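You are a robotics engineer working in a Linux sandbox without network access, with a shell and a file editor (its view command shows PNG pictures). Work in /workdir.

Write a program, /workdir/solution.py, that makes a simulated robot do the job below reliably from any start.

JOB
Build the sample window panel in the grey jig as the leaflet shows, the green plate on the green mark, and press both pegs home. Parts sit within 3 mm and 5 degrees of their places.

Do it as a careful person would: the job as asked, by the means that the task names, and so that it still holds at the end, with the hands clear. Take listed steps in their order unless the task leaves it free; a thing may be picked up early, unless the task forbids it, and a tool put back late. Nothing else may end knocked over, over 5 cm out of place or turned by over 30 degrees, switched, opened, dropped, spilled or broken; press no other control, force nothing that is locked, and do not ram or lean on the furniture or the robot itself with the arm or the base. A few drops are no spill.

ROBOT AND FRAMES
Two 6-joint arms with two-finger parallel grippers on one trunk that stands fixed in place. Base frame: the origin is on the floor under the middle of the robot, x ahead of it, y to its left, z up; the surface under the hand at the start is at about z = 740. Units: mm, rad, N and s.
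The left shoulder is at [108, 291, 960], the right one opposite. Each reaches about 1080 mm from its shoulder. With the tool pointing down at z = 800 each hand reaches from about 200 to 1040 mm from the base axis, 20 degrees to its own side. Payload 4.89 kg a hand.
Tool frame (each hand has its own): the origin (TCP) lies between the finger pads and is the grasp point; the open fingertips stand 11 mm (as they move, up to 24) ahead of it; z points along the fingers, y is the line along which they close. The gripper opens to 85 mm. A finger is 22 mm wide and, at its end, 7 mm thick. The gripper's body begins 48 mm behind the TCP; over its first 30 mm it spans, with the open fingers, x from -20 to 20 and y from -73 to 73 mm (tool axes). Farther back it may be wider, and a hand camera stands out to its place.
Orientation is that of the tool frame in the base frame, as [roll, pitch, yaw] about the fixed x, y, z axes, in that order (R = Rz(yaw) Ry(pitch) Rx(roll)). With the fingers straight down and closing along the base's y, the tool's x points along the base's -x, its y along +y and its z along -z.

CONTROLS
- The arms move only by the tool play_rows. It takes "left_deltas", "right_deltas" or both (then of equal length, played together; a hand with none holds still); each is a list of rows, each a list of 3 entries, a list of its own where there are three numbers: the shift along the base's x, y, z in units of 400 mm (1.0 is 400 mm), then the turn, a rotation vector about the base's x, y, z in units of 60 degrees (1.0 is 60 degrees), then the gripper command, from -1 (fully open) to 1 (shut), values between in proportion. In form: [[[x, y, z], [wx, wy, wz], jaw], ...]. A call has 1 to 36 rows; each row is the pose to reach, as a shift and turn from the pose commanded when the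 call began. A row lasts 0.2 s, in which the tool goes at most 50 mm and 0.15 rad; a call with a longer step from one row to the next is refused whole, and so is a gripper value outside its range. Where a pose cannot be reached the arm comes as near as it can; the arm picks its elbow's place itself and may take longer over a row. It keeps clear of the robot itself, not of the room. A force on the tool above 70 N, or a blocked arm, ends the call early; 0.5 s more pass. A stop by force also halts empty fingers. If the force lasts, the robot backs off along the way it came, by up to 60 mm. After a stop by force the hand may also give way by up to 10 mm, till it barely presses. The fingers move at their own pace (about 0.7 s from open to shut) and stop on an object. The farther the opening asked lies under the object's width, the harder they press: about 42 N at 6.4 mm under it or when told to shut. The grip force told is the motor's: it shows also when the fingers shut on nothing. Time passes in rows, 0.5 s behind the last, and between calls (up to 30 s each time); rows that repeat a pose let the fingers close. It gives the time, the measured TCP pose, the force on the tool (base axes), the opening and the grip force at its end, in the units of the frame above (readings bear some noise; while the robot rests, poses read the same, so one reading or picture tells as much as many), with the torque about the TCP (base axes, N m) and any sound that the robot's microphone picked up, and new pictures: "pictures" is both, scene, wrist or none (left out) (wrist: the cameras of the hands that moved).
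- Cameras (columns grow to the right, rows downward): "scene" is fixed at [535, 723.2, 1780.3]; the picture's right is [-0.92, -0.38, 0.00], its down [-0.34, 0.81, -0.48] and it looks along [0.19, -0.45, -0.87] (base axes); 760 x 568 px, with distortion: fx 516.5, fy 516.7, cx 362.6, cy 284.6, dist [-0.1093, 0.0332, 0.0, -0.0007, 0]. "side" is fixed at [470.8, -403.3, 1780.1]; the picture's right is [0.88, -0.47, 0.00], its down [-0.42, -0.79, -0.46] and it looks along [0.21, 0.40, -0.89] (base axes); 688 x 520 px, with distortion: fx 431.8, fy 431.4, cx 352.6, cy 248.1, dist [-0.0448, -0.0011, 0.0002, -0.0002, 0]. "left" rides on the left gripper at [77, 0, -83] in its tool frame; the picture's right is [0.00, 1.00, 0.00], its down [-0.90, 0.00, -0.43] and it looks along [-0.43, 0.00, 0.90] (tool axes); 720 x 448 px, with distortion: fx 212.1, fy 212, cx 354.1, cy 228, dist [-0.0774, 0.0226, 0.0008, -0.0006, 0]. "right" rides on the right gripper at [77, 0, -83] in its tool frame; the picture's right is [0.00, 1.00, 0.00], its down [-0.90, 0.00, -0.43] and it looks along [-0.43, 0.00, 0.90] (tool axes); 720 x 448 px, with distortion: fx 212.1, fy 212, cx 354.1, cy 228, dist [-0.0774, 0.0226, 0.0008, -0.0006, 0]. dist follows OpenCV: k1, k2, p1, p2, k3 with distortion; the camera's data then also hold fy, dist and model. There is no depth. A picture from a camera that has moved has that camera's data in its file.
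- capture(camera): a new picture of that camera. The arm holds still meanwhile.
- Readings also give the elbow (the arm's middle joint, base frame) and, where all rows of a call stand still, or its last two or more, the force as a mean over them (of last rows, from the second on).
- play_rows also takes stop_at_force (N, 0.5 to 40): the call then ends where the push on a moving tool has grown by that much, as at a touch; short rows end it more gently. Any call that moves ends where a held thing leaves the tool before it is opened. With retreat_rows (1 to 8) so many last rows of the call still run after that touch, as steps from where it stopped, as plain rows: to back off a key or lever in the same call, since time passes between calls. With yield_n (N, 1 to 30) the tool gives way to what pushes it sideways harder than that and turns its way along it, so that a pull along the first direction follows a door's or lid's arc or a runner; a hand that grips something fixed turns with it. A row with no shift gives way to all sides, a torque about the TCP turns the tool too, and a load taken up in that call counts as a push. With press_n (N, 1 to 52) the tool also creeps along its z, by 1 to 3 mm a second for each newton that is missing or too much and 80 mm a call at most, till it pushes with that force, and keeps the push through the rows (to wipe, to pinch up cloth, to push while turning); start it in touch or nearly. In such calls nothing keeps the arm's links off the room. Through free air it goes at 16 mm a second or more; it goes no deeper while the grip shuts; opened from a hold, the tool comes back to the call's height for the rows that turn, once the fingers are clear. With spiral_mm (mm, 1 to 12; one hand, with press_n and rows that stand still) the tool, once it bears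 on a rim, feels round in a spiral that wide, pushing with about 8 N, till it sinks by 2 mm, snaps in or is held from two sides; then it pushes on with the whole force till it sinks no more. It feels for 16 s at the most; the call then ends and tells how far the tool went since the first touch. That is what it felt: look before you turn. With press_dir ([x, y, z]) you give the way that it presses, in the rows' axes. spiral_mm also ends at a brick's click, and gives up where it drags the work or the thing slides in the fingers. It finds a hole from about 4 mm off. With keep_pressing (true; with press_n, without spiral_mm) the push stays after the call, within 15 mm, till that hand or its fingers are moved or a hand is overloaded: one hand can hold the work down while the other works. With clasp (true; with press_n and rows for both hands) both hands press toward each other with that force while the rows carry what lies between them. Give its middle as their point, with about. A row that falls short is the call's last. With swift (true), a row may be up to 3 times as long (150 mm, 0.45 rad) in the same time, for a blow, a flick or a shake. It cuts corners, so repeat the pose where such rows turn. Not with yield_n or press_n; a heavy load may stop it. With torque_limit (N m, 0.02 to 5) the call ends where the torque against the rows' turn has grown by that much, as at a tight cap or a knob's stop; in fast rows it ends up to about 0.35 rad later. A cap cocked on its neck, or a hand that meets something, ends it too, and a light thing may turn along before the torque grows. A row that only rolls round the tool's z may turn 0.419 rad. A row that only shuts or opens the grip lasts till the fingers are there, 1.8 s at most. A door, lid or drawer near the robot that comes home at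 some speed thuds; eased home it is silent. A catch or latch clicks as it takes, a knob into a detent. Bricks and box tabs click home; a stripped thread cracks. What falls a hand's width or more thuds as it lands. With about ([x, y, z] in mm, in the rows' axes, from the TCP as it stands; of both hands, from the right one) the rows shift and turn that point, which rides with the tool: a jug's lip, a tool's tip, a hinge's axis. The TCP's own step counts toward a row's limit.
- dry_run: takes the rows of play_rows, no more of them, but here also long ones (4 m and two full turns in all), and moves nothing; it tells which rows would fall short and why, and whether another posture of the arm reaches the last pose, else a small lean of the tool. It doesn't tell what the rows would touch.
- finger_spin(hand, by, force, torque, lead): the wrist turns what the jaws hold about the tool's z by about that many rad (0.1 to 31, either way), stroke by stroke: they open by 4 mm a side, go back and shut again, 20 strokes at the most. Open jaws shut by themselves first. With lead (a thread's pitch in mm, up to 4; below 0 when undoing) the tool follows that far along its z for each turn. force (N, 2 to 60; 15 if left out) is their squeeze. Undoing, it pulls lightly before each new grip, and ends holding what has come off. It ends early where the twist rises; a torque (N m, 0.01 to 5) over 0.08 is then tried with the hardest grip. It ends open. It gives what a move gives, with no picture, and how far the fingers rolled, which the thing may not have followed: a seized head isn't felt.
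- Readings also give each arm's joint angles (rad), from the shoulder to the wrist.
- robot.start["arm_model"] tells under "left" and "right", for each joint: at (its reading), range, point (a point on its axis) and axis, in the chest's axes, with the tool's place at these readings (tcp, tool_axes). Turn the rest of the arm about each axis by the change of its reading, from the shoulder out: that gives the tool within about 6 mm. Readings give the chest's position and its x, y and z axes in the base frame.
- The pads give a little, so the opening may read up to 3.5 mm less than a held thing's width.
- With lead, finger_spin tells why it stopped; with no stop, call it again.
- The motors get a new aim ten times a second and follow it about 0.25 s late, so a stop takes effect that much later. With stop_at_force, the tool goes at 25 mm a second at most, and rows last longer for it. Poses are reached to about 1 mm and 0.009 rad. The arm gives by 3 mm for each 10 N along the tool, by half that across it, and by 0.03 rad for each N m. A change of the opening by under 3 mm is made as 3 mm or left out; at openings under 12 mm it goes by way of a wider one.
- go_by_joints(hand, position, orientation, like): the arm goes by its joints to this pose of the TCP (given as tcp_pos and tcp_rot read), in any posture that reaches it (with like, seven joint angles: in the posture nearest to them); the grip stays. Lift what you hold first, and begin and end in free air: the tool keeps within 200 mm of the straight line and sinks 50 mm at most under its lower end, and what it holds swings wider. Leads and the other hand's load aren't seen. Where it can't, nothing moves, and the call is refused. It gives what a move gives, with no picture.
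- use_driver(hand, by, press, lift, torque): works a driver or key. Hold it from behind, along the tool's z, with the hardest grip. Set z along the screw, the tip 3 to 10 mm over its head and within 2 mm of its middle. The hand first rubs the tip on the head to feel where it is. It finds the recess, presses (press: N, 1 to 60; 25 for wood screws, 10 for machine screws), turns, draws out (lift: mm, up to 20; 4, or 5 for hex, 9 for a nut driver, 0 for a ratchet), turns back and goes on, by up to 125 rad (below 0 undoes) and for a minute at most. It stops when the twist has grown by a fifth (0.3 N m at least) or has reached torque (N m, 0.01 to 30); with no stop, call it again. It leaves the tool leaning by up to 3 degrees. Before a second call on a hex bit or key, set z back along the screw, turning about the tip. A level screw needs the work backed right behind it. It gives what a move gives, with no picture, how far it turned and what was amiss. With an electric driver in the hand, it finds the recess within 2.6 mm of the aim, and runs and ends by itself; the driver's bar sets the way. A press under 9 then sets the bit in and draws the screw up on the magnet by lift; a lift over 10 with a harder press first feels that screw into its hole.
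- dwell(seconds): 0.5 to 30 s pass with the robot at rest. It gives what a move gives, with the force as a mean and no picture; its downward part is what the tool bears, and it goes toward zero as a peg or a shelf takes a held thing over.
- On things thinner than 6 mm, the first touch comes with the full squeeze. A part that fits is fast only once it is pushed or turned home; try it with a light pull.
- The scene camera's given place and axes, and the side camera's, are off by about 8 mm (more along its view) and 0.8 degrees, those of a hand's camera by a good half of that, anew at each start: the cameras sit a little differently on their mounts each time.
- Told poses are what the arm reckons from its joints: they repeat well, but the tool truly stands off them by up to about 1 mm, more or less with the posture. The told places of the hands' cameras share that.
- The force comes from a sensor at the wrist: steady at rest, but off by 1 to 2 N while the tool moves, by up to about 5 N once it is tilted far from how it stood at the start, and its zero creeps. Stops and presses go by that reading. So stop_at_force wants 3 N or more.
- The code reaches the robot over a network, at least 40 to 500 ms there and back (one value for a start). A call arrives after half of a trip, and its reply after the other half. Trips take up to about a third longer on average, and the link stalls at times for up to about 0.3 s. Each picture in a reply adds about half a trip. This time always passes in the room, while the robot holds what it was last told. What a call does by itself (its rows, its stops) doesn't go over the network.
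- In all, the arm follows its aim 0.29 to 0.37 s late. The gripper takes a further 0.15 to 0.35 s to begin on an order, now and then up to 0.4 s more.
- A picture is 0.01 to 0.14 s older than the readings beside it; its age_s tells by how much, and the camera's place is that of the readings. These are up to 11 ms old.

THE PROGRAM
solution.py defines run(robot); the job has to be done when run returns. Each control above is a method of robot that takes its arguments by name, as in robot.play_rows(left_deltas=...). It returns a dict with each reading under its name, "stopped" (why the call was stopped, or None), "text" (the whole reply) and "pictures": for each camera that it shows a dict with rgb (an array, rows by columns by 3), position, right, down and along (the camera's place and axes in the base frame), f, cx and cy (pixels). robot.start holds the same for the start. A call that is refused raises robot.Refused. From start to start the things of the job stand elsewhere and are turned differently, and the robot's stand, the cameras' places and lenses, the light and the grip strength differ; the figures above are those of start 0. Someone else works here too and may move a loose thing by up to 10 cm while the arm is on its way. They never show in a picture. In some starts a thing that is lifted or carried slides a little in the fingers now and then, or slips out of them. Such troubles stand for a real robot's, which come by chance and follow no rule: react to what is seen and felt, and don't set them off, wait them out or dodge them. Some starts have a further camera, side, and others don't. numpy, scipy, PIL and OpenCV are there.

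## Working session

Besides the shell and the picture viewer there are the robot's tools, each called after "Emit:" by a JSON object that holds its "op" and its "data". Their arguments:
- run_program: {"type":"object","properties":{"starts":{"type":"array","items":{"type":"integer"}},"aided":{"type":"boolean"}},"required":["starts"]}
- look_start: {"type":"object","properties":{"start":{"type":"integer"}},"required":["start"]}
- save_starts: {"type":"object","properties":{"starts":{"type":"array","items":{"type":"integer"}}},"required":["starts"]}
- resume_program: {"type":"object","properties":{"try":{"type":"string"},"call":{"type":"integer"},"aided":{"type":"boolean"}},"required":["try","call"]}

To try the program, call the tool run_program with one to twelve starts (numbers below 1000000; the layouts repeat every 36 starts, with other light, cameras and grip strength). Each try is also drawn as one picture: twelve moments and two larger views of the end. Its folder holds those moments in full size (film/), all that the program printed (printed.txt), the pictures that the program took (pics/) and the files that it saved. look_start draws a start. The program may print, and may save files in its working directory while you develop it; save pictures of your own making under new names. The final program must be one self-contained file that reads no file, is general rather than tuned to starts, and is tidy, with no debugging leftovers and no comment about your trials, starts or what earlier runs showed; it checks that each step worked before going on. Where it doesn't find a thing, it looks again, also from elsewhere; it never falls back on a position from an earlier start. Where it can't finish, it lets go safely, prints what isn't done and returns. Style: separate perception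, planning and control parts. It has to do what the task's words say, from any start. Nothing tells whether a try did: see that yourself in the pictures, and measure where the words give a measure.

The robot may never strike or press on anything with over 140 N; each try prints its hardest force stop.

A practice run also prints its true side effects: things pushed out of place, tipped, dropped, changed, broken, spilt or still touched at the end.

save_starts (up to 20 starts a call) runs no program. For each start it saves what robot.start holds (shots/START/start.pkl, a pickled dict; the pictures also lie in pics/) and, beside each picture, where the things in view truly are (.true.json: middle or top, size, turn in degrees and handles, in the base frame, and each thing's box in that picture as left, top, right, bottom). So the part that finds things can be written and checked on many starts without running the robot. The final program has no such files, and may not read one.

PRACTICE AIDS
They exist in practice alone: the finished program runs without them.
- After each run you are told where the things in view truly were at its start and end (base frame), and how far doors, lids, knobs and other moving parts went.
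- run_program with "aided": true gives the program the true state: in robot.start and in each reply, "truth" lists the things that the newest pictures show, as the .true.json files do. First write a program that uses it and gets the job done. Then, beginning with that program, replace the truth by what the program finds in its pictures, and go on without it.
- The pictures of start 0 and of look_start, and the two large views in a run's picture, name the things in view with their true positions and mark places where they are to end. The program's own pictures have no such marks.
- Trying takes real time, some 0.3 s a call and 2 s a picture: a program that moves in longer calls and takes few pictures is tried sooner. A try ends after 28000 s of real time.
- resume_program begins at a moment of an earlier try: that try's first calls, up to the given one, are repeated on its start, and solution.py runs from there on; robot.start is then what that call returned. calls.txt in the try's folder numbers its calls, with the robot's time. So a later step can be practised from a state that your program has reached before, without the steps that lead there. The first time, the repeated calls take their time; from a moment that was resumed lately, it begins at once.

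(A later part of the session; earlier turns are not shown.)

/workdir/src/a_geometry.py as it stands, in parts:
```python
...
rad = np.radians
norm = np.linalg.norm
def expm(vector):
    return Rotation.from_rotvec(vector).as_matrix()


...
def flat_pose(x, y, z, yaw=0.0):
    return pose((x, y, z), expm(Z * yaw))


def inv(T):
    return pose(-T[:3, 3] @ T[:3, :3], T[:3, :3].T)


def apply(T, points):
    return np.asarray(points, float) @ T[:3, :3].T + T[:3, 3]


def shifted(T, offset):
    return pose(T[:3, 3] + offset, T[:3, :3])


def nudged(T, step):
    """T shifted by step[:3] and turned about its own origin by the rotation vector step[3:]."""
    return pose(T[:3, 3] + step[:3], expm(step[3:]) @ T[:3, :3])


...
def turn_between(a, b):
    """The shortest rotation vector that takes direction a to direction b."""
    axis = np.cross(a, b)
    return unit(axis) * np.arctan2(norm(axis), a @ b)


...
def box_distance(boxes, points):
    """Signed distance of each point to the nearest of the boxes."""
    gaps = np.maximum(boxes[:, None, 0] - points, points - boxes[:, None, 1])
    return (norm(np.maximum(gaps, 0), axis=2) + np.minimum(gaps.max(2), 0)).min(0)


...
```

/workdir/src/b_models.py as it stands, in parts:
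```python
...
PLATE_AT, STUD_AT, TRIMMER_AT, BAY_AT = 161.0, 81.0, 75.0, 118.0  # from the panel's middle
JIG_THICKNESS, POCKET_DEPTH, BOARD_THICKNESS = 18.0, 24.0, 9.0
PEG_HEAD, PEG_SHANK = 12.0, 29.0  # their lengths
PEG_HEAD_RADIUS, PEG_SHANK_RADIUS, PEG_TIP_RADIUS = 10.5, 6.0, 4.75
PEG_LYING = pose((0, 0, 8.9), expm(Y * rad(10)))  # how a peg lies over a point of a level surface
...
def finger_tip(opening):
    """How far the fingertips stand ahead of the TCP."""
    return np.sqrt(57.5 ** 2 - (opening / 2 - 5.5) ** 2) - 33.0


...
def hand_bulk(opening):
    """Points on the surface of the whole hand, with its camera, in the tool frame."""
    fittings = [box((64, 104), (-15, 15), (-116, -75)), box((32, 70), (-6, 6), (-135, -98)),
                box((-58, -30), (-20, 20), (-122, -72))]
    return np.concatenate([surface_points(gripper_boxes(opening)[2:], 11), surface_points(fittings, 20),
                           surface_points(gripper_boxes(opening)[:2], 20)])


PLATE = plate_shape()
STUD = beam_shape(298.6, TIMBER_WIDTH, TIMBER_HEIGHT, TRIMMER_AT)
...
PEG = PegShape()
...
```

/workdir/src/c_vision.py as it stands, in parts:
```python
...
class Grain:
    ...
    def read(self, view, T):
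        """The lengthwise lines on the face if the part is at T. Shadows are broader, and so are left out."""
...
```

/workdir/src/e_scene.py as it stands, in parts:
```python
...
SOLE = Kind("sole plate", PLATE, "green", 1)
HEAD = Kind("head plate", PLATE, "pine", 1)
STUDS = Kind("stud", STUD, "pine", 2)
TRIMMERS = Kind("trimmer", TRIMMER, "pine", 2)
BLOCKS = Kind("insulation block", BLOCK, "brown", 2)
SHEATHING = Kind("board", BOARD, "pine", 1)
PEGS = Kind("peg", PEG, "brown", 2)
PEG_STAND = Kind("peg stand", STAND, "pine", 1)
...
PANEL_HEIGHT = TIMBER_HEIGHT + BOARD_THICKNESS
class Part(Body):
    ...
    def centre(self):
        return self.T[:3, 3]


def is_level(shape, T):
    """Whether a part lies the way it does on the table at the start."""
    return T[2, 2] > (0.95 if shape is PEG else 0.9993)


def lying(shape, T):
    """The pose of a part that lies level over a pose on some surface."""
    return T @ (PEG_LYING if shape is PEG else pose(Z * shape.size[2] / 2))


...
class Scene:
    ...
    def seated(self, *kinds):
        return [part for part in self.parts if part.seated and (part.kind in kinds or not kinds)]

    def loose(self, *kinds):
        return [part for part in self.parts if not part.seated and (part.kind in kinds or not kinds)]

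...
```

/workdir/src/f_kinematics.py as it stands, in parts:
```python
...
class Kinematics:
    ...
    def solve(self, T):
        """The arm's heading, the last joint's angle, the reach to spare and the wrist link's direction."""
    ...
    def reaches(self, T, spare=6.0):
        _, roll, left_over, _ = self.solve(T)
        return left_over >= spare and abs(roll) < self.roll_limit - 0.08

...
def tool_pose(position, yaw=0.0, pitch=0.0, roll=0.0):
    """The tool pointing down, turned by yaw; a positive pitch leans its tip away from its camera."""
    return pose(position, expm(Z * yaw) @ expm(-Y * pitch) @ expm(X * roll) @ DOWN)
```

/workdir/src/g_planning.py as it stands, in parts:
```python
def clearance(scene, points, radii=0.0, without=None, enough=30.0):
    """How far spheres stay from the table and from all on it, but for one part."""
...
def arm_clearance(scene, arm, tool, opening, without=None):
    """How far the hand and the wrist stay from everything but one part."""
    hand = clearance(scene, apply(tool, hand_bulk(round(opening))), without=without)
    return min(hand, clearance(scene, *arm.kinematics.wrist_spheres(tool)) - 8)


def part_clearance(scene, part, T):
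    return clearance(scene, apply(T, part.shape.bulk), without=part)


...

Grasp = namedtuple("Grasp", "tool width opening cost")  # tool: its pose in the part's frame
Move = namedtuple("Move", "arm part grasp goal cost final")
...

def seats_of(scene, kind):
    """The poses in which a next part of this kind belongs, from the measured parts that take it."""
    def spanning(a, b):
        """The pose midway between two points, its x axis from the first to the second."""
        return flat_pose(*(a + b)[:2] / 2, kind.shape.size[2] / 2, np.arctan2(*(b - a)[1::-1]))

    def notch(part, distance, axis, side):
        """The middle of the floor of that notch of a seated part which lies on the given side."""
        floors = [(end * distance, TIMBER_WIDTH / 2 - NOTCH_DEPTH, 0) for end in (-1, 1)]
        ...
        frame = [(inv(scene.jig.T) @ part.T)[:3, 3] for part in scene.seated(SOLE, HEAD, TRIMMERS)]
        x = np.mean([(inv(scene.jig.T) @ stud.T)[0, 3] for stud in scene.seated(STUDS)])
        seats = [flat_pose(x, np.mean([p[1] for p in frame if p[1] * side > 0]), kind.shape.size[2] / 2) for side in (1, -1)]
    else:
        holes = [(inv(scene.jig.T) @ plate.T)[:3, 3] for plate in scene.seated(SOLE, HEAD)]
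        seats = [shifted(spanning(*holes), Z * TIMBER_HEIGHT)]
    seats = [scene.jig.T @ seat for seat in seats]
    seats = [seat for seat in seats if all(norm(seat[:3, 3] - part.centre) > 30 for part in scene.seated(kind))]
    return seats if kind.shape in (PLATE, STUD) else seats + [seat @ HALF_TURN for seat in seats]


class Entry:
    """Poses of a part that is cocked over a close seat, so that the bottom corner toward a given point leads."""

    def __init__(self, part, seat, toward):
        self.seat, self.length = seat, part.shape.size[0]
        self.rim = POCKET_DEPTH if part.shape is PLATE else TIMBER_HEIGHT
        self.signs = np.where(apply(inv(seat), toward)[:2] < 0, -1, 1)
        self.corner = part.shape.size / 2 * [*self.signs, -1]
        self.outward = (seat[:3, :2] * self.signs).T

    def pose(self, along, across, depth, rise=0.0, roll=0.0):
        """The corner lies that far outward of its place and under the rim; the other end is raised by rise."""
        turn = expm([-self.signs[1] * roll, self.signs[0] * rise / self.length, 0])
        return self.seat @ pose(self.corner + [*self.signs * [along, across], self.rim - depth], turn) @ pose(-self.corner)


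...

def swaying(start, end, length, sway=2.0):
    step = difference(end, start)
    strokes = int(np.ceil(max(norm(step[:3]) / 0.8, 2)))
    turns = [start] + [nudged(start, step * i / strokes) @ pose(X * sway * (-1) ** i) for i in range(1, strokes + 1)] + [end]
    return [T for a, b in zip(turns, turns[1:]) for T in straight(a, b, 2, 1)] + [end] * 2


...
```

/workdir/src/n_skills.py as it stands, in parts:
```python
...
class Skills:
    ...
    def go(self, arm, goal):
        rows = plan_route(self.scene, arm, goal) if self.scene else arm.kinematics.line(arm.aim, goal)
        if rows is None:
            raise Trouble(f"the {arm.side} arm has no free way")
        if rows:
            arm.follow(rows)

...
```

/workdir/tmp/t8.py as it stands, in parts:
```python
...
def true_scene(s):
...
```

View /workdir/tmp/a.png

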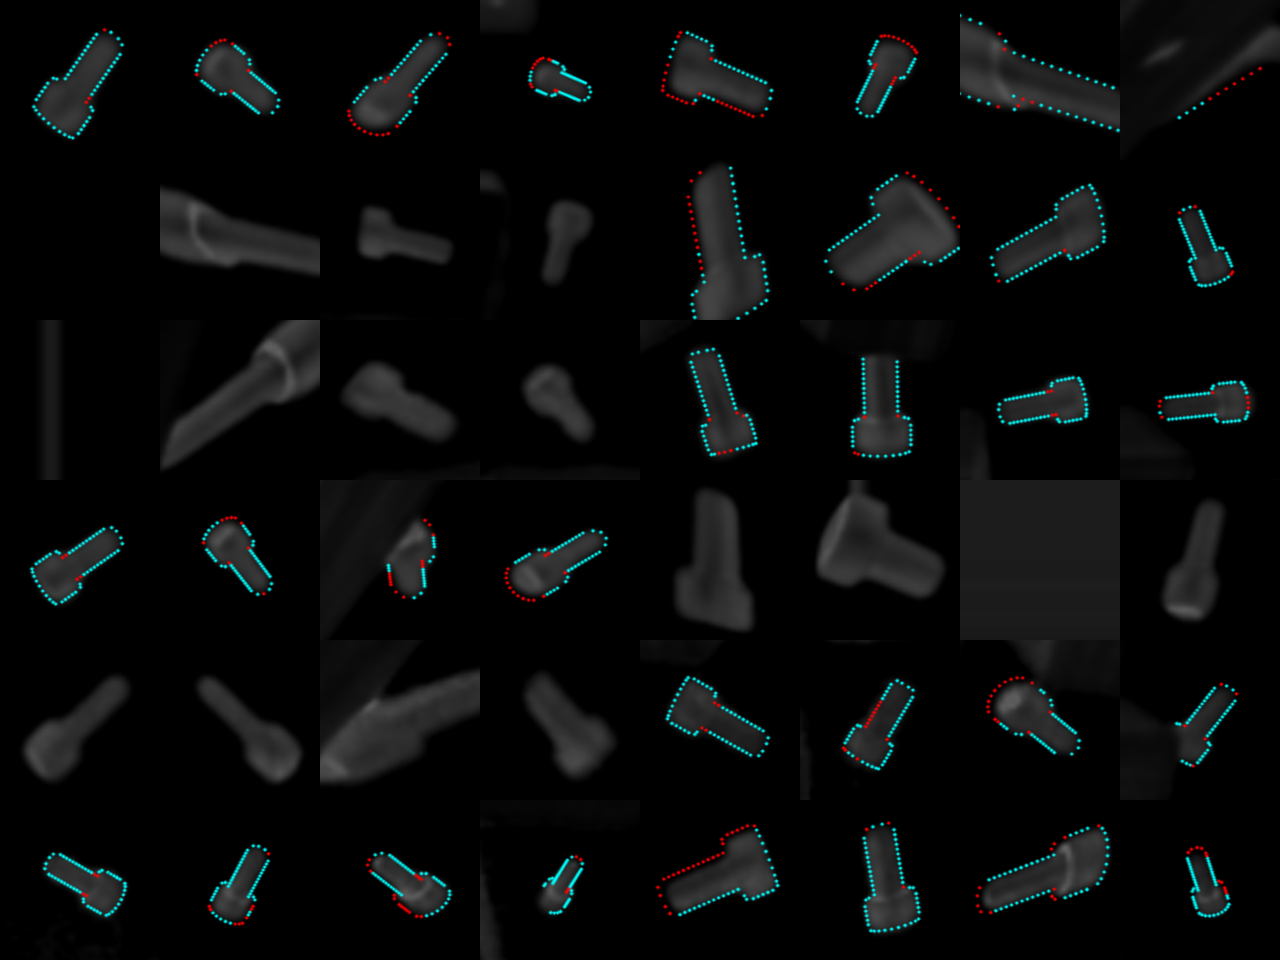

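```bash
cd /workdir; python3 - <<'EOF'
s=open('src/g_planning.py').read()
head=s[:s.index('Grasp = namedtuple')]
seats=s[s.index('def seats_of'):s.index('class Entry')]
entry=s[s.index('class Entry'):s.index('def swaying')]
new='''Grasp = namedtuple("Grasp", "tool width opening face cost")  # in the part's frame; face: the side the hand comes from
Move = namedtuple("Move", "arm part grasp goal cost final")
LIFT = 85.0  # how far a part is raised to clear its neighbours
PEG_START = 15.0  # how deep a peg is set into its hole before it is let go


def beam_grasps(kind, fetching):
    """Ways to hold a beam, or the board by a rail. Those for fetching it need not be fit for seating it."""
    sites, depths, pitches = [(s, 0, abs(s) / 14) for s in (0, -18, 18, -36, 36)], {28.0: 0, 16.0: 2.5}, (0, 8, 16, 24)
    if kind is SHEATHING:
        sites, depths, pitches = [(s, side * 80.75, abs(s) / 14) for s in (0, -25, 25) for side in (-1, 1)], {7.5: 0}, (0, 10)
    elif kind is BLOCKS and not fetching:
        sites, depths, pitches = sites[:3], {11.0: 0}, (0, 8)
    leans = [(sign * pitch, 0) for pitch in pitches + (34, 45) * fetching for sign in (1, -1)][1:]
    if fetching:
        leans += [(pitch, roll) for pitch in (0, -20, 20, -35, 35) for roll in (-8, 8, -15, 15, -22, 22)]
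    for quarter in range(4 if fetching else 1):
        side = pose(rotation=expm(X * quarter * np.pi / 2))
        width, height = np.abs(kind.shape.size @ side[:3, 1:3])
        width = 38.5 if kind is SHEATHING else width
        for (x, y, site_cost), depth, (pitch, roll), yaw, gap in itertools.product(sites, depths, leans, (0, np.pi), (5, 3)):
            tool = tool_pose((x, y, height / 2 - depth), yaw, rad(pitch), rad(roll)) @ pose((0, 0, -finger_tip(width)))
            opening = (width + 2 * gap) / np.cos(rad(roll)) + 1.5 * depth * np.sin(rad(abs(roll)))
            cost = site_cost + depths[depth] + abs(pitch) / 6 + abs(roll) / 2.5 + (gap < 5)
            if opening < 85:
                yield Grasp(side @ tool, width, opening, side[:3, 2], cost)


def peg_grasps(fetching):
    """Ways to hold a lying peg: to seat it, by its head and leaning toward its tip; to fetch it, also end to end."""
    head = apply(PEG_LYING, X * (PEG_HEAD - PEG.size[0]) / 2)
    if fetching:
        leans = (0, -12, 12, -24, 24, -35, 35, -45, 45, -52, 52)
        ways = [(head, 0, 2 * PEG_HEAD_RADIUS, lean, abs(lean) / 12) for lean in leans]
        ways += [(Z * head[2], np.pi / 2, PEG.size[0], lean, 2 + abs(lean) / 12) for lean in leans]
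    else:
        ways = [(head, 0, 2 * PEG_HEAD_RADIUS, lean, abs(lean - 42) / 5) for lean in (42, 48, 35, 28, 22)]
    for (site, yaw, width, lean, cost), back in itertools.product(ways, (0, 1)):
        pitch = rad(lean) * (-1) ** back
        aside = np.clip(lean / 10, -4, 4) * (-1) ** back
        ahead = (site[2] - 2 - (11 - abs(aside)) * abs(np.sin(pitch))) / np.cos(pitch)
        tool = tool_pose(site, yaw + back * np.pi, pitch) @ pose((-aside, 0, ahead - finger_tip(width)))
        yield Grasp(inv(PEG_LYING) @ tool, width, width + 14, None, cost + 0.1 * back)


@functools.lru_cache(maxsize=None)
def grasps_of(kind, fetching):
    return sorted(peg_grasps(fetching) if kind is PEGS else beam_grasps(kind, fetching), key=lambda grasp: grasp.cost)


def way_out(T, grasp):
    """The direction in which the open hand leaves a part at T."""
    return Z if grasp.face is None else T[:3, :3] @ grasp.face


def hold_of(grasp, tool=None):
    """The part's pose in the tool frame once the pads have squared it up; tool is where they truly shut on it."""
    held = inv(grasp.tool if tool is None else tool)
    across = held[:3, :3].T[np.abs(held[1, :3]).argmax()]
    site = apply(held @ grasp.tool, Z * finger_tip(grasp.width))
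    return nudged(pose(site), np.r_[0, -site[1], 0, turn_between(across, Y * np.sign(across[1]))]) @ pose(-site) @ held


def can_work_at(scene, arm, part, tool, opening, out=Z):
    """Whether the hand can come to a pose against the direction out, open that wide, and rise from it again."""
    poses = [tool, shifted(tool, out * 25), shifted(tool, out * LIFT)] + [shifted(tool, Z * LIFT)] * (out[2] < 0.99)
    return (all(arm.kinematics.reaches(T, 6) for T in poses)
            and all(arm_clearance(scene, arm, T, opening, part) > (0.3 if part.kind is PEGS else 1.2) for T in poses))


def release_height(part):
    """How far above its seat a part is let go. The fingers do not fit into a bay, nor under a peg's head."""
    return {BLOCKS: 16.0, PEGS: PEG_SHANK - PEG_START}.get(part.kind, 0.0)


def can_release(scene, arm, part, grasp, goal, hold, final):
    tool = shifted(goal, Z * release_height(part) * final) @ inv(hold)
    return can_work_at(scene, arm, part, tool, grasp.width + 8, way_out(goal, grasp))


def plan_direct(scene, arms, part, start, goals, final):
    """The best single move of a part from start to one of the goal poses, or None."""
    for grasp in grasps_of(part.kind, not final):
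        pick = start @ grasp.tool
        if pick[2, 2] > -0.55 or all(goal[2, :3] @ grasp.tool[:3, 2] > -0.5 for goal in goals):
            continue
        able = [arm for arm in arms if arm.kinematics.reaches(pick)]
        if not able or box_distance(part.shape.boxes, apply(grasp.tool, hand_bulk(round(grasp.opening)))).min() < 1:
            continue
        hold, out = hold_of(grasp), way_out(start, grasp)
        able = [arm for arm in able if can_work_at(scene, arm, part, pick, grasp.opening, out)]
        options = []
        for arm, goal in itertools.product(able, goals):
            place = goal @ inv(hold)
            if place[2, 2] < -0.5 and arm.kinematics.reaches(place):
                turn = abs(arm.kinematics.solve(pick)[1] - arm.kinematics.solve(place)[1])
                options.append((turn + norm(place[:3, 3] - arm.kinematics.base) / 300, arm, goal))
        if options and part_clearance(scene, part, shifted(pick @ hold, Z * LIFT)) > 3:
            for _, arm, goal in sorted(options, key=lambda option: option[0]):
                if can_release(scene, arm, part, grasp, goal, hold, final):
                    return Move(arm, part, grasp, goal, grasp.cost, final)
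    return None


# How a beam may rest on the table, by the number of quarter turns in the hand that bring it upright from there.
RESTS = [[np.zeros(3)], [Y * np.pi / 2, -Y * np.pi / 2], [X * np.pi / 2, -X * np.pi / 2, X * np.pi]]


def staging_places(scene, part, turns=0):
    """Free places on the table in front of the jig, where both arms reach a part."""
    yaws = (90, -90, 60, -60, 120, -120) + (0, 180, 30, -30, 150, -150) * (turns == 1 or part.kind is PEGS)
    for y, yaw, rest in itertools.product((0, 120, -120, 240, -240), yaws, RESTS[turns]):
        foot = scene.jig.T @ flat_pose(-235, y, -JIG_THICKNESS, rad(yaw))
        height = np.abs(expm(rest)[2]) @ part.shape.size / 2
        T = foot @ pose(Z * height, expm(rest)) if turns else lying(part.shape, foot)
        around = apply(T, part.shape.bulk) * [1, 1, 0] + Z * (scene.table_z + 30)
        if clearance(scene, around, without=part) > 25:
            yield T


def plan_move(scene, arms, part, goals, start=None, most_turns=2):
    """The next move of a part toward one of its goals: straight there, or first to a better place or way up."""
    start = part.T if start is None else start
    best = None
    if part.kind is SHEATHING or is_level(part.shape, start):
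        best = plan_direct(scene, arms, part, start, goals, True)
    if part.kind is SHEATHING or (best and best.cost < 5):
        return best
    for turns in range(1 if best or part.kind is PEGS else most_turns + 1):
        places = list(itertools.islice(staging_places(scene, part, turns), 26)) if most_turns >= 0 else []
        for _ in range(8):
            fetch = plan_direct(scene, arms, part, start, places, False) if places else None
            if not fetch:
                break
            onward = plan_move(scene, arms, part, goals, fetch.goal, turns - 1)
            if onward and (turns or onward.cost < 5):
                cost = fetch.cost + onward.cost + 4
                return best if best and best.cost <= cost else fetch._replace(cost=cost)
            places = [place for place in places if place is not fetch.goal]
    return best


'''
seats=seats.replace('''    else:
        holes =''','''    elif kind is PEGS:
        holes = apply(inv(scene.jig.T) @ scene.seated(SHEATHING)[0].T, [(s * PLATE_AT, 0, 0) for s in (-1, 1)])
        home = pose(Z * (PANEL_HEIGHT + (PEG_HEAD - PEG_SHANK) / 2), expm(Y * np.pi / 2))
        seats = [flat_pose(*hole[:2], 0, yaw) @ home for hole in holes for yaw in rad(np.arange(0, 360, 30))]
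    else:
        holes =''').replace("kind.shape in (PLATE, STUD) else","kind.shape in (PLATE, STUD, PEG) else")
open('src/g_planning.py','w').write(head+new+seats+entry.rstrip()+'\n\n\n')
EOF
sed -n 1,40p tmp/t8.py
```

```text
__name__='x'; exec(open('t2.py').read())
KN={'sole plate':SOLE,'head plate':HEAD,'wall stud':STUDS,'window trimmer':TRIMMERS,'insulation block':BLOCKS,'sheathing board':SHEATHING}
class A: pass
def true_scene(s):
    S=pickle.load(open(f'../shots/{s}/start.pkl','rb')); arms=[]
    for side in('left','right'):
        a=A(); a.side=side; a.kinematics=Kinematics(S['arm_model'][side],np.array(S['chest position'])); arms.append(a)
    sc=Scene(Body(JIG,flat_pose(*jig_true(s))))
    for t in truth(s):
        if t['name'] in KN:
            k=KN[t['name']]; c=list(t['centre']); c[2]=740+k.shape.size[2]/2+(32 if k is SHEATHING else 0)
            sc.parts.append(Part(k,flat_pose(*c,rad(t['yaw']+90*(k is BLOCKS)))))
    return sc,arms
def gdesc(m):
    G=m.grasp.tool; z=G[:3,2]; y=G[:3,1]
    tip=G[:3,3]+z*finger_tip(m.grasp.width)
    return '%s%s c%.1f'%(m.arm.side[0].upper(),'' if m.final else '*',m.grasp.cost)+(' (s%.0f p%.0f r%.0f d%.0f)'%(tip[0],np.degrees(np.arcsin(z[0])),np.degrees(np.arcsin(y[2])),m.part.shape.size[2]/2-tip[2]) if m.grasp.cost>0 else '')
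if 'planonly' in sys.argv:
  for s in range(36):
    sc,arms=true_scene(s); out=[]; t=time.time()
    for kinds in((SOLE,HEAD),(STUDS,),(TRIMMERS,),(BLOCKS,),(SHEATHING,)):
        while any(sc.loose(k) for k in kinds):
            ms=[plan_move(sc,arms,p,seats_of(sc,k)) for k in kinds for p in sc.loose(k)]
            if not any(ms): out.append('FAIL '+kinds[0].name); p=[p for k in kinds for p in sc.loose(k)][0]; p.T=seats_of(sc,p.kind)[0]; p.seated=True; continue
            m=min((m for m in ms if m),key=lambda m:m.cost)
            if m.grasp.cost>0 or not m.final: out.append(m.part.kind.name[:4]+' '+gdesc(m))
            m.part.T=m.goal; m.part.seated=m.final
    print(s,'%.0fs'%(time.time()-t),' | '.join(out))
```

```bash
cd /workdir; python3 - <<'EOF'
def sub(f,a,b,n=1):
    s=open(f).read(); assert s.count(a)>=1,(f,a); open(f,'w').write(s.replace(a,b) if n==0 else s.replace(a,b,n))
sub('src/g_planning.py','''    across = held[:3, :3].T[np.abs(held[1, :3]).argmax()]
    site = apply(held @ grasp.tool, Z * finger_tip(grasp.width))
    return nudged(pose(site), np.r_[0, -site[1], 0, turn_between(across, Y * np.sign(across[1]))]) @ pose(-site) @ held
''','''    across = grasp.tool[:3, 1] if grasp.face is None else np.rint(grasp.tool[:3, 1] * 0.75)
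    site = apply(held @ grasp.tool, Z * finger_tip(grasp.width))
    return nudged(pose(site), np.r_[0, -site[1], 0, turn_between(held[:3, :3] @ across, Y)]) @ pose(-site) @ held
''')
s=open('tmp/t8.py').read()
s=s.replace("    return sc,arms","""        if 'peg' in t['name']: sc.parts.append(Part(PEGS,lying(PEG,flat_pose(*t['centre'][:2],740,RNG.uniform(0,6.28)))))
    sc.parts.append(Part(PEG_STAND,sc.jig.T@flat_pose(175,425,-4,np.pi/2)))
    return sc,arms""").replace("class A: pass","class A: pass\nRNG=np.random.default_rng(0)").replace("(SHEATHING,)):","(SHEATHING,),(PEGS,)):")
open('tmp/t8.py','w').write(s)
EOF
cd tmp; python3 t8.py planonly
```

```text
Traceback (most recent call last):
  File "/workdir/tmp/t8.py", line 26, in <module>
    ms=[plan_move(sc,arms,p,seats_of(sc,k)) for k in kinds for p in sc.loose(k)]
        ~~~~~~~~~^^^^^^^^^^^^^^^^^^^^^^^^^^
  File "/workdir/src/g_planning.py", line 186, in plan_move
    best = plan_direct(scene, arms, part, start, goals, True)
  File "/workdir/src/g_planning.py", line 151, in plan_direct
    able = [arm for arm in able if can_work_at(scene, arm, part, pick, grasp.opening, out)]
                                   ~~~~~~~~~~~^^^^^^^^^^^^^^^^^^^^^^^^^^^^^^^^^^^^^^^^^^^^
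  File "/workdir/src/g_planning.py", line 126, in can_work_at
    poses = [tool, shifted(tool, out * 25), shifted(tool, out * LIFT)] + [shifted(tool, Z * LIFT)] * (out[2] < 0.99)
                                                                         ~~~~~~~~~~~~~~~~~~~~~~~~~~^~~~~~~~~~~~~~~~~
TypeError: can't multiply sequence by non-int of type 'numpy.bool'
```

```bash
cd /workdir; python3 - <<'EOF'
def sub(f,a,b,n=1):
    s=open(f).read(); assert s.count(a)>=1,(f,a); open(f,'w').write(s.replace(a,b) if n==0 else s.replace(a,b,n))
sub('src/g_planning.py','''    poses = [tool, shifted(tool, out * 25), shifted(tool, out * LIFT)] + [shifted(tool, Z * LIFT)] * (out[2] < 0.99)
''','''    poses = [shifted(tool, offset) for offset in (0, out * 25, out * LIFT, Z * LIFT)]
''')
EOF
cd tmp; python3 t8.py planonly
```

```text
0 1s trim L c1.3 (s0 p8 r0 d28) | insu R* c0.0 | peg L c0.1 (s-7 p52 r-0 d11) | peg L c4.0 (s-9 p32 r0 d15)
1 0s 
2 0s stud L c4.0 (s0 p24 r0 d28) | trim R c4.0 (s18 p-16 r0 d28) | insu R c1.3 (s18 p0 r0 d11)
3 0s peg L c4.0 (s-9 p32 r0 d15)
4 0s peg L c0.1 (s-7 p52 r-0 d11)
5 0s sole L c2.6 (s18 p-8 r0 d28) | trim R c1.3 (s18 p0 r0 d28) | insu R c1.3 (s-18 p0 r0 d11)
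6 0s trim L c1.3 (s18 p0 r0 d28) | peg L* c2.0 (s1 p10 r-10 d17)
7 1s head L* c3.2 (s0 p0 r-8 d28) | peg L c0.1 (s-7 p52 r-0 d11)
8 0s trim R c2.5 (s0 p0 r0 d16) | peg L* c0.0 | peg R c1.5 (s-8 p45 r-0 d12)
9 1s sole L c5.3 (s18 p-24 r0 d28) | stud R c2.5 (s0 p0 r0 d16) | trim L c1.0 (s0 p0 r0 d28) | peg L c4.1 (s-9 p32 r-0 d15) | FAIL peg
10 1s trim R c5.3 (s18 p-24 r0 d28) | insu R* c0.0 | peg L c1.4 (s-8 p45 r0 d12) | peg L* c2.0 (s1 p10 r-10 d17)
11 1s sole L* c8.8 (s0 p0 r-22 d28) | trim R c4.0 (s0 p-24 r0 d28) | trim L* c3.2 (s0 p0 r-8 d28) | peg L* c0.0 | peg R c2.9 (s-8 p38 r-0 d14)
12 0s trim R c1.3 (s0 p8 r0 d28) | peg L* c1.0 (s-16 p-2 r0 d18) | peg R c1.5 (s-8 p45 r-0 d12)
13 0s insu R c1.3 (s-18 p0 r0 d11) | peg L c1.4 (s-8 p45 r0 d12)
14 0s trim L* c3.2 (s0 p0 r-8 d28) | insu R* c0.0 | peg L* c0.0 | peg L c2.9 (s-8 p38 r-0 d14)
15 1s stud L* c4.5 (s-18 p0 r-8 d28) | trim R c2.7 (s0 p-16 r0 d28) | insu R c1.3 (s-18 p0 r0 d11) | peg L c4.0 (s-9 p32 r0 d15)
16 0s trim L c1.0 (s0 p0 r0 d28) | peg L c2.8 (s-8 p38 r0 d14)
17 0s peg L* c1.1 (s-16 p-2 r-0 d18) | peg R c1.5 (s-8 p45 r-0 d12)
18 1s trim L c2.7 (s0 p16 r0 d28) | trim R* c10.3 (s18 p-35 r7 d28) | insu R* c0.0 | peg L* c0.0 | peg R c1.5 (s-8 p45 r-0 d12)
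19 1s trim R c8.7 (s36 p-16 r0 d16) | insu R* c0.0 | peg L* c0.0
20 0s trim R c1.3 (s18 p0 r0 d28) | insu R c1.3 (s-18 p0 r0 d11) | peg L c1.4 (s-8 p45 r0 d12) | peg L* c1.0 (s-16 p-2 r0 d18) | peg R c1.5 (s-8 p45 r-0 d12)
21 0s trim L c1.3 (s-18 p0 r0 d28) | trim R* c6.5 (s0 p-20 r8 d28) | peg L* c0.0 | FAIL peg
22 1s trim L c7.8 (s-18 p24 r0 d16) | insu R* c0.0 | peg L c1.3 (s-7 p58 r-0 d10) | peg L* c2.0 (s1 p10 r-10 d17)
23 0s stud L* c3.2 (s0 p0 r-8 d28) | trim L c1.0 (s0 p0 r0 d28) | trim L c2.6 (s-18 p8 r0 d28) | insu R* c0.0 | peg L* c0.0 | peg L c2.9 (s-8 p38 r-0 d14)
24 0s trim R c1.3 (s18 p0 r0 d28) | insu R c1.3 (s-18 p0 r0 d11)
25 0s trim L c4.0 (s0 p24 r0 d28) | insu R c2.6 (s-18 p8 r0 d11) | peg L* c4.0 (s0 p9 r-10 d13)
26 0s insu R c1.3 (s-18 p0 r0 d11)
27 0s peg L c0.1 (s-7 p52 r-0 d11) | peg L c0.1 (s-7 p52 r-0 d11)
28 0s head L c2.6 (s18 p-8 r0 d28) | trim L c1.3 (s0 p8 r0 d28) | trim L* c5.7 (s0 p34 r0 d28) | insu R c1.3 (s-18 p0 r0 d11) | peg L* c3.8 (s-21 p-35 r0 d13)
29 1s trim R c9.1 (s36 p-24 r0 d16) | insu R c2.6 (s18 p-8 r0 d11) | peg L* c2.0 (s-18 p-14 r0 d16)
30 0s sole L c1.0 (s0 p0 r0 d28) | trim L c4.0 (s18 p16 r0 d28) | insu R c1.3 (s0 p8 r0 d11)
31 0s stud L c2.3 (s0 p-8 r0 d28) | peg L* c0.0 | peg R c1.5 (s-8 p45 r-0 d12)
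32 3s trim L* c6.7 (s0 p0 r-8 d16) | insu R* c0.0 | peg L* c0.0 | peg L c1.5 (s-8 p45 r-0 d12) | peg L* c2.9 (s-20 p-25 r0 d15)
33 1s head L c2.7 (s0 p16 r0 d28) | stud L c2.6 (s18 p-8 r0 d28) | trim R* c4.5 (s-18 p0 r-8 d28) | trim L* c8.8 (s0 p0 r-22 d28)
34 0s trim L c1.3 (s0 p-8 r0 d28) | trim R c1.3 (s0 p-8 r0 d28) | insu R c1.3 (s-18 p0 r0 d11) | peg L* c2.0 (s-18 p-14 r0 d16)
35 0s trim R* c7.3 (s-18 p0 r-15 d28) | insu R c1.3 (s-18 p0 r0 d11) | peg L* c1.0 (s-16 p-2 r0 d18) | peg R c1.5 (s-8 p45 r-0 d12)
```

```bash
cd /workdir/tmp; cat > t15.py <<'EOF'
exec(open('t8.py').read())
sc,arms=true_scene(9)
for kinds in((SOLE,),(HEAD,),(STUDS,),(TRIMMERS,),(BLOCKS,),(SHEATHING,)):
    for p in sc.loose(*kinds): p.T=seats_of(sc,p.kind)[0]; p.seated=True
p=sc.loose(PEGS)[0]; print(arms[0].kinematics.roll_limit,arms[0].kinematics.hand,arms[0].kinematics.base)
for g in grasps_of(PEGS,False)[:6]:
    for a in arms:
        print(a.side,round(g.cost,1),''.join('-' if not a.kinematics.reaches(T@g.tool) else 'Y' if can_release(sc,a,p,g,T,hold_of(g),True) else 'c' for T in seats_of(sc,PEGS)),
          ''.join('-' if not a.kinematics.reaches(T@g.tool) else 'Y' if can_work_at(sc,a,p,T@g.tool,g.opening) else 'c' for T in staging_places(sc,p)))
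EOF
python3 t15.py
```

```text
3.05433 242.00902999999997 [ 60.1 420.  960. ]
left 0.0 YYYYYYYYYYYY--YYY-YY---- YYYYYYYcYY-cYYY-YYYcY--cYYYY-YYcYY-cYYY-YY--Y--Y-YcY-YYcYY-c
right 0.0 ----YYY-YYYcYYYYYY-YYYYY YYYYYYYcYYc-YYYYYYYcYYc-YY-YYY---Yc-YcYYY-YYYYc-YY-YYY----Yc
left 0.1 -YYYYYYYYYYY--YYYYYY---- YYYYYYYcY-ccYYY-YYYcY-ccYYYYYYYcYYccYYY-YY-YY-cY-Yc--YYcYY-c
right 0.1 ----YYYYYYYc-YYYYYYYYYYY YYYYYYYc-YccYYYYYYYcYYccYY-YYY-c-YccYcYYY-YYYYc-YY-YYY-Y--Yc
left 1.2 YYYYYYYYYYYY--YYY-YY---- cccccccccc-cccc-ccccc--ccccc-ccccc-cccc-cc--c--c-c-c-cc-cc-c
right 1.2 ----YYY-YYYYYYYYYY-YYYYY ccccccccccc-ccccccccccc-cc-ccc---cc-c-ccc-ccccc-cc-ccc----cc
left 1.3 YYYYYYYYYYYY--YYYYYY---- YYYYYYYcY-ccYYY-YYYcY-ccYYYY-YYcYYccYYY-YY-YY-cY-Y---YY-YY-c
right 1.3 ----YYYYYYYY-YYYYYYYYYYY YYcYYYYc-YccYYYYYYYcYYccYY-YYY-c-YccY-YYY-YYYYc-YY-YYY-Y--Yc
left 1.4 YYYYYYYYYYYc--YYY-YY---- YYYYYYYcYY-cYYY-YYYcY--cYYYYYYYcYYccYYY-YY--Y-cY-YYY-YYYYY-c
right 1.4 ----YYY-YYY-YYYYYY-YYYYY YYYYYYYcYYc-YYYYYYYcYYc-YY-YYY-c-Yc-YYYYY-YYYYcYYY-YYY----Yc
left 1.5 -YYYYYYYYYY---YYYYYY---- YYYYYYYYY-YYYYY-YYYYY-YcYYYYYYYYYYcYYYY-YY-YY-YY-YY--YYYYY-Y
right 1.5 ----YYYYYYY--YYYYYYYYYYY YYYYYYYY-YYYYYYYYYYYYYYcYY-YYY-Y-YcYYYYYYcYYYYYYYY-YYY-Y--YY
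```

```bash
cd /workdir/tmp; cat > t15.py <<'EOF'
exec(open('t8.py').read())
from collections import Counter
for s in range(36):
  sc,arms=true_scene(s)
  for kinds in((SOLE,),(HEAD,),(STUDS,),(TRIMMERS,),(BLOCKS,),(SHEATHING,)):
    for p in sc.loose(*kinds): p.T=seats_of(sc,p.kind)[0]; p.seated=True
  for p in sc.loose(PEGS):
    out=''; c=p.centre.copy()
    for yaw in range(0,360,15):
        p.T=lying(PEG,flat_pose(c[0],c[1],740,rad(yaw))); m=plan_move(sc,arms,p,seats_of(sc,PEGS))
        out+='.' if not m else 'D' if m.final else 'f'
    if '.' in out: print(s,(c-sc.jig.T[:3,3]).round(),out,'clear %.0f'%clearance(sc,c[None]+Z*20,without=p,enough=100))
EOF
python3 t15.py
```

```text
9 [141. 400.  -9.] DDD...f...........f...DD clear 14
10 [156. 508.  -9.] DDffffDDD.ffffffffDDDDDD clear 29
19 [364. 284.  -9.] ..fff...fff...fff...DDDD clear 29
21 [232. 146.  -9.] .DDD...f...........f.DD. clear 26
22 [188. 488.  -9.] f........ffffffffffDDfff clear 13
22 [358. 375.  -9.] DDDDfffff.fffff.fffff.DD clear 29
28 [360. 310.  -9.] DD.fffff..ffff.fffff.DDD clear 29
32 [315. 278.  -9.] .fff...fff...fff...DDDD. clear 29
```

```bash
cd /workdir; python3 - <<'EOF'
s=open('src/g_planning.py').read()
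a=s.index('def peg_grasps'); b=s.index('@functools.lru_cache(maxsize=None)\ndef grasps_of')
s=s[:a]+'''def peg_grasps(fetching):
    """Ways to hold a lying peg: to seat it, by its head and leaning toward its tip; to fetch it, also end to end."""
    head = apply(PEG_LYING, X * (PEG_HEAD - PEG.size[0]) / 2)
    if fetching:
        sites = (head, 0, 2 * PEG_HEAD_RADIUS, 0), (Z * head[2], 90, PEG.size[0], 2)
        leans = itertools.product((0, -12, 12, -24, 24, -35, 35, -45, 45, -52, 52), (0, -9, 9), (0, -16, 16))
        ways = [(site, yaw + skew, width, lean, roll, cost + abs(lean) / 12 + abs(roll) / 3 + abs(skew) / 4)
                for (lean, roll, skew), (site, yaw, width, cost) in itertools.product(leans, sites) if not (yaw and roll)]
    else:
        ways = [(head, 0, 2 * PEG_HEAD_RADIUS, lean, 0, abs(lean - 42) / 5) for lean in (42, 48, 35, 28, 22)]
    for (site, yaw, width, lean, roll, cost), back, gap in itertools.product(ways, (0, 1), (7, 4.5)):
        pitch, aside = rad(lean) * (-1) ** back, np.clip(lean / 10, -4, 4) * (-1) ** back
        low = (11 - abs(aside)) * abs(np.sin(pitch)) + (width / 2 + gap + 8) * abs(np.sin(rad(roll))) * np.cos(pitch)
        ahead = (site[2] - 2 - low) / np.cos(pitch)
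        tool = tool_pose(site, rad(yaw) + back * np.pi, pitch, rad(roll)) @ pose((-aside, 0, ahead - finger_tip(width)))
        yield Grasp(inv(PEG_LYING) @ tool, width, width + 2 * gap, None, cost + 0.1 * back + (gap < 7))


'''+s[b:]
open('src/g_planning.py','w').write(s)
EOF
cd tmp; time python3 t15.py
```

```text
9 [141. 400.  -9.] DDDfffff.........fff.fDD clear 14
21 [232. 146.  -9.] fDDDDffff.........ffDDDf clear 26
22 [188. 488.  -9.] ff......fffffffffffDDfff clear 13
real	0m54.059s
user	0m54.135s
sys	0m0.100s
```

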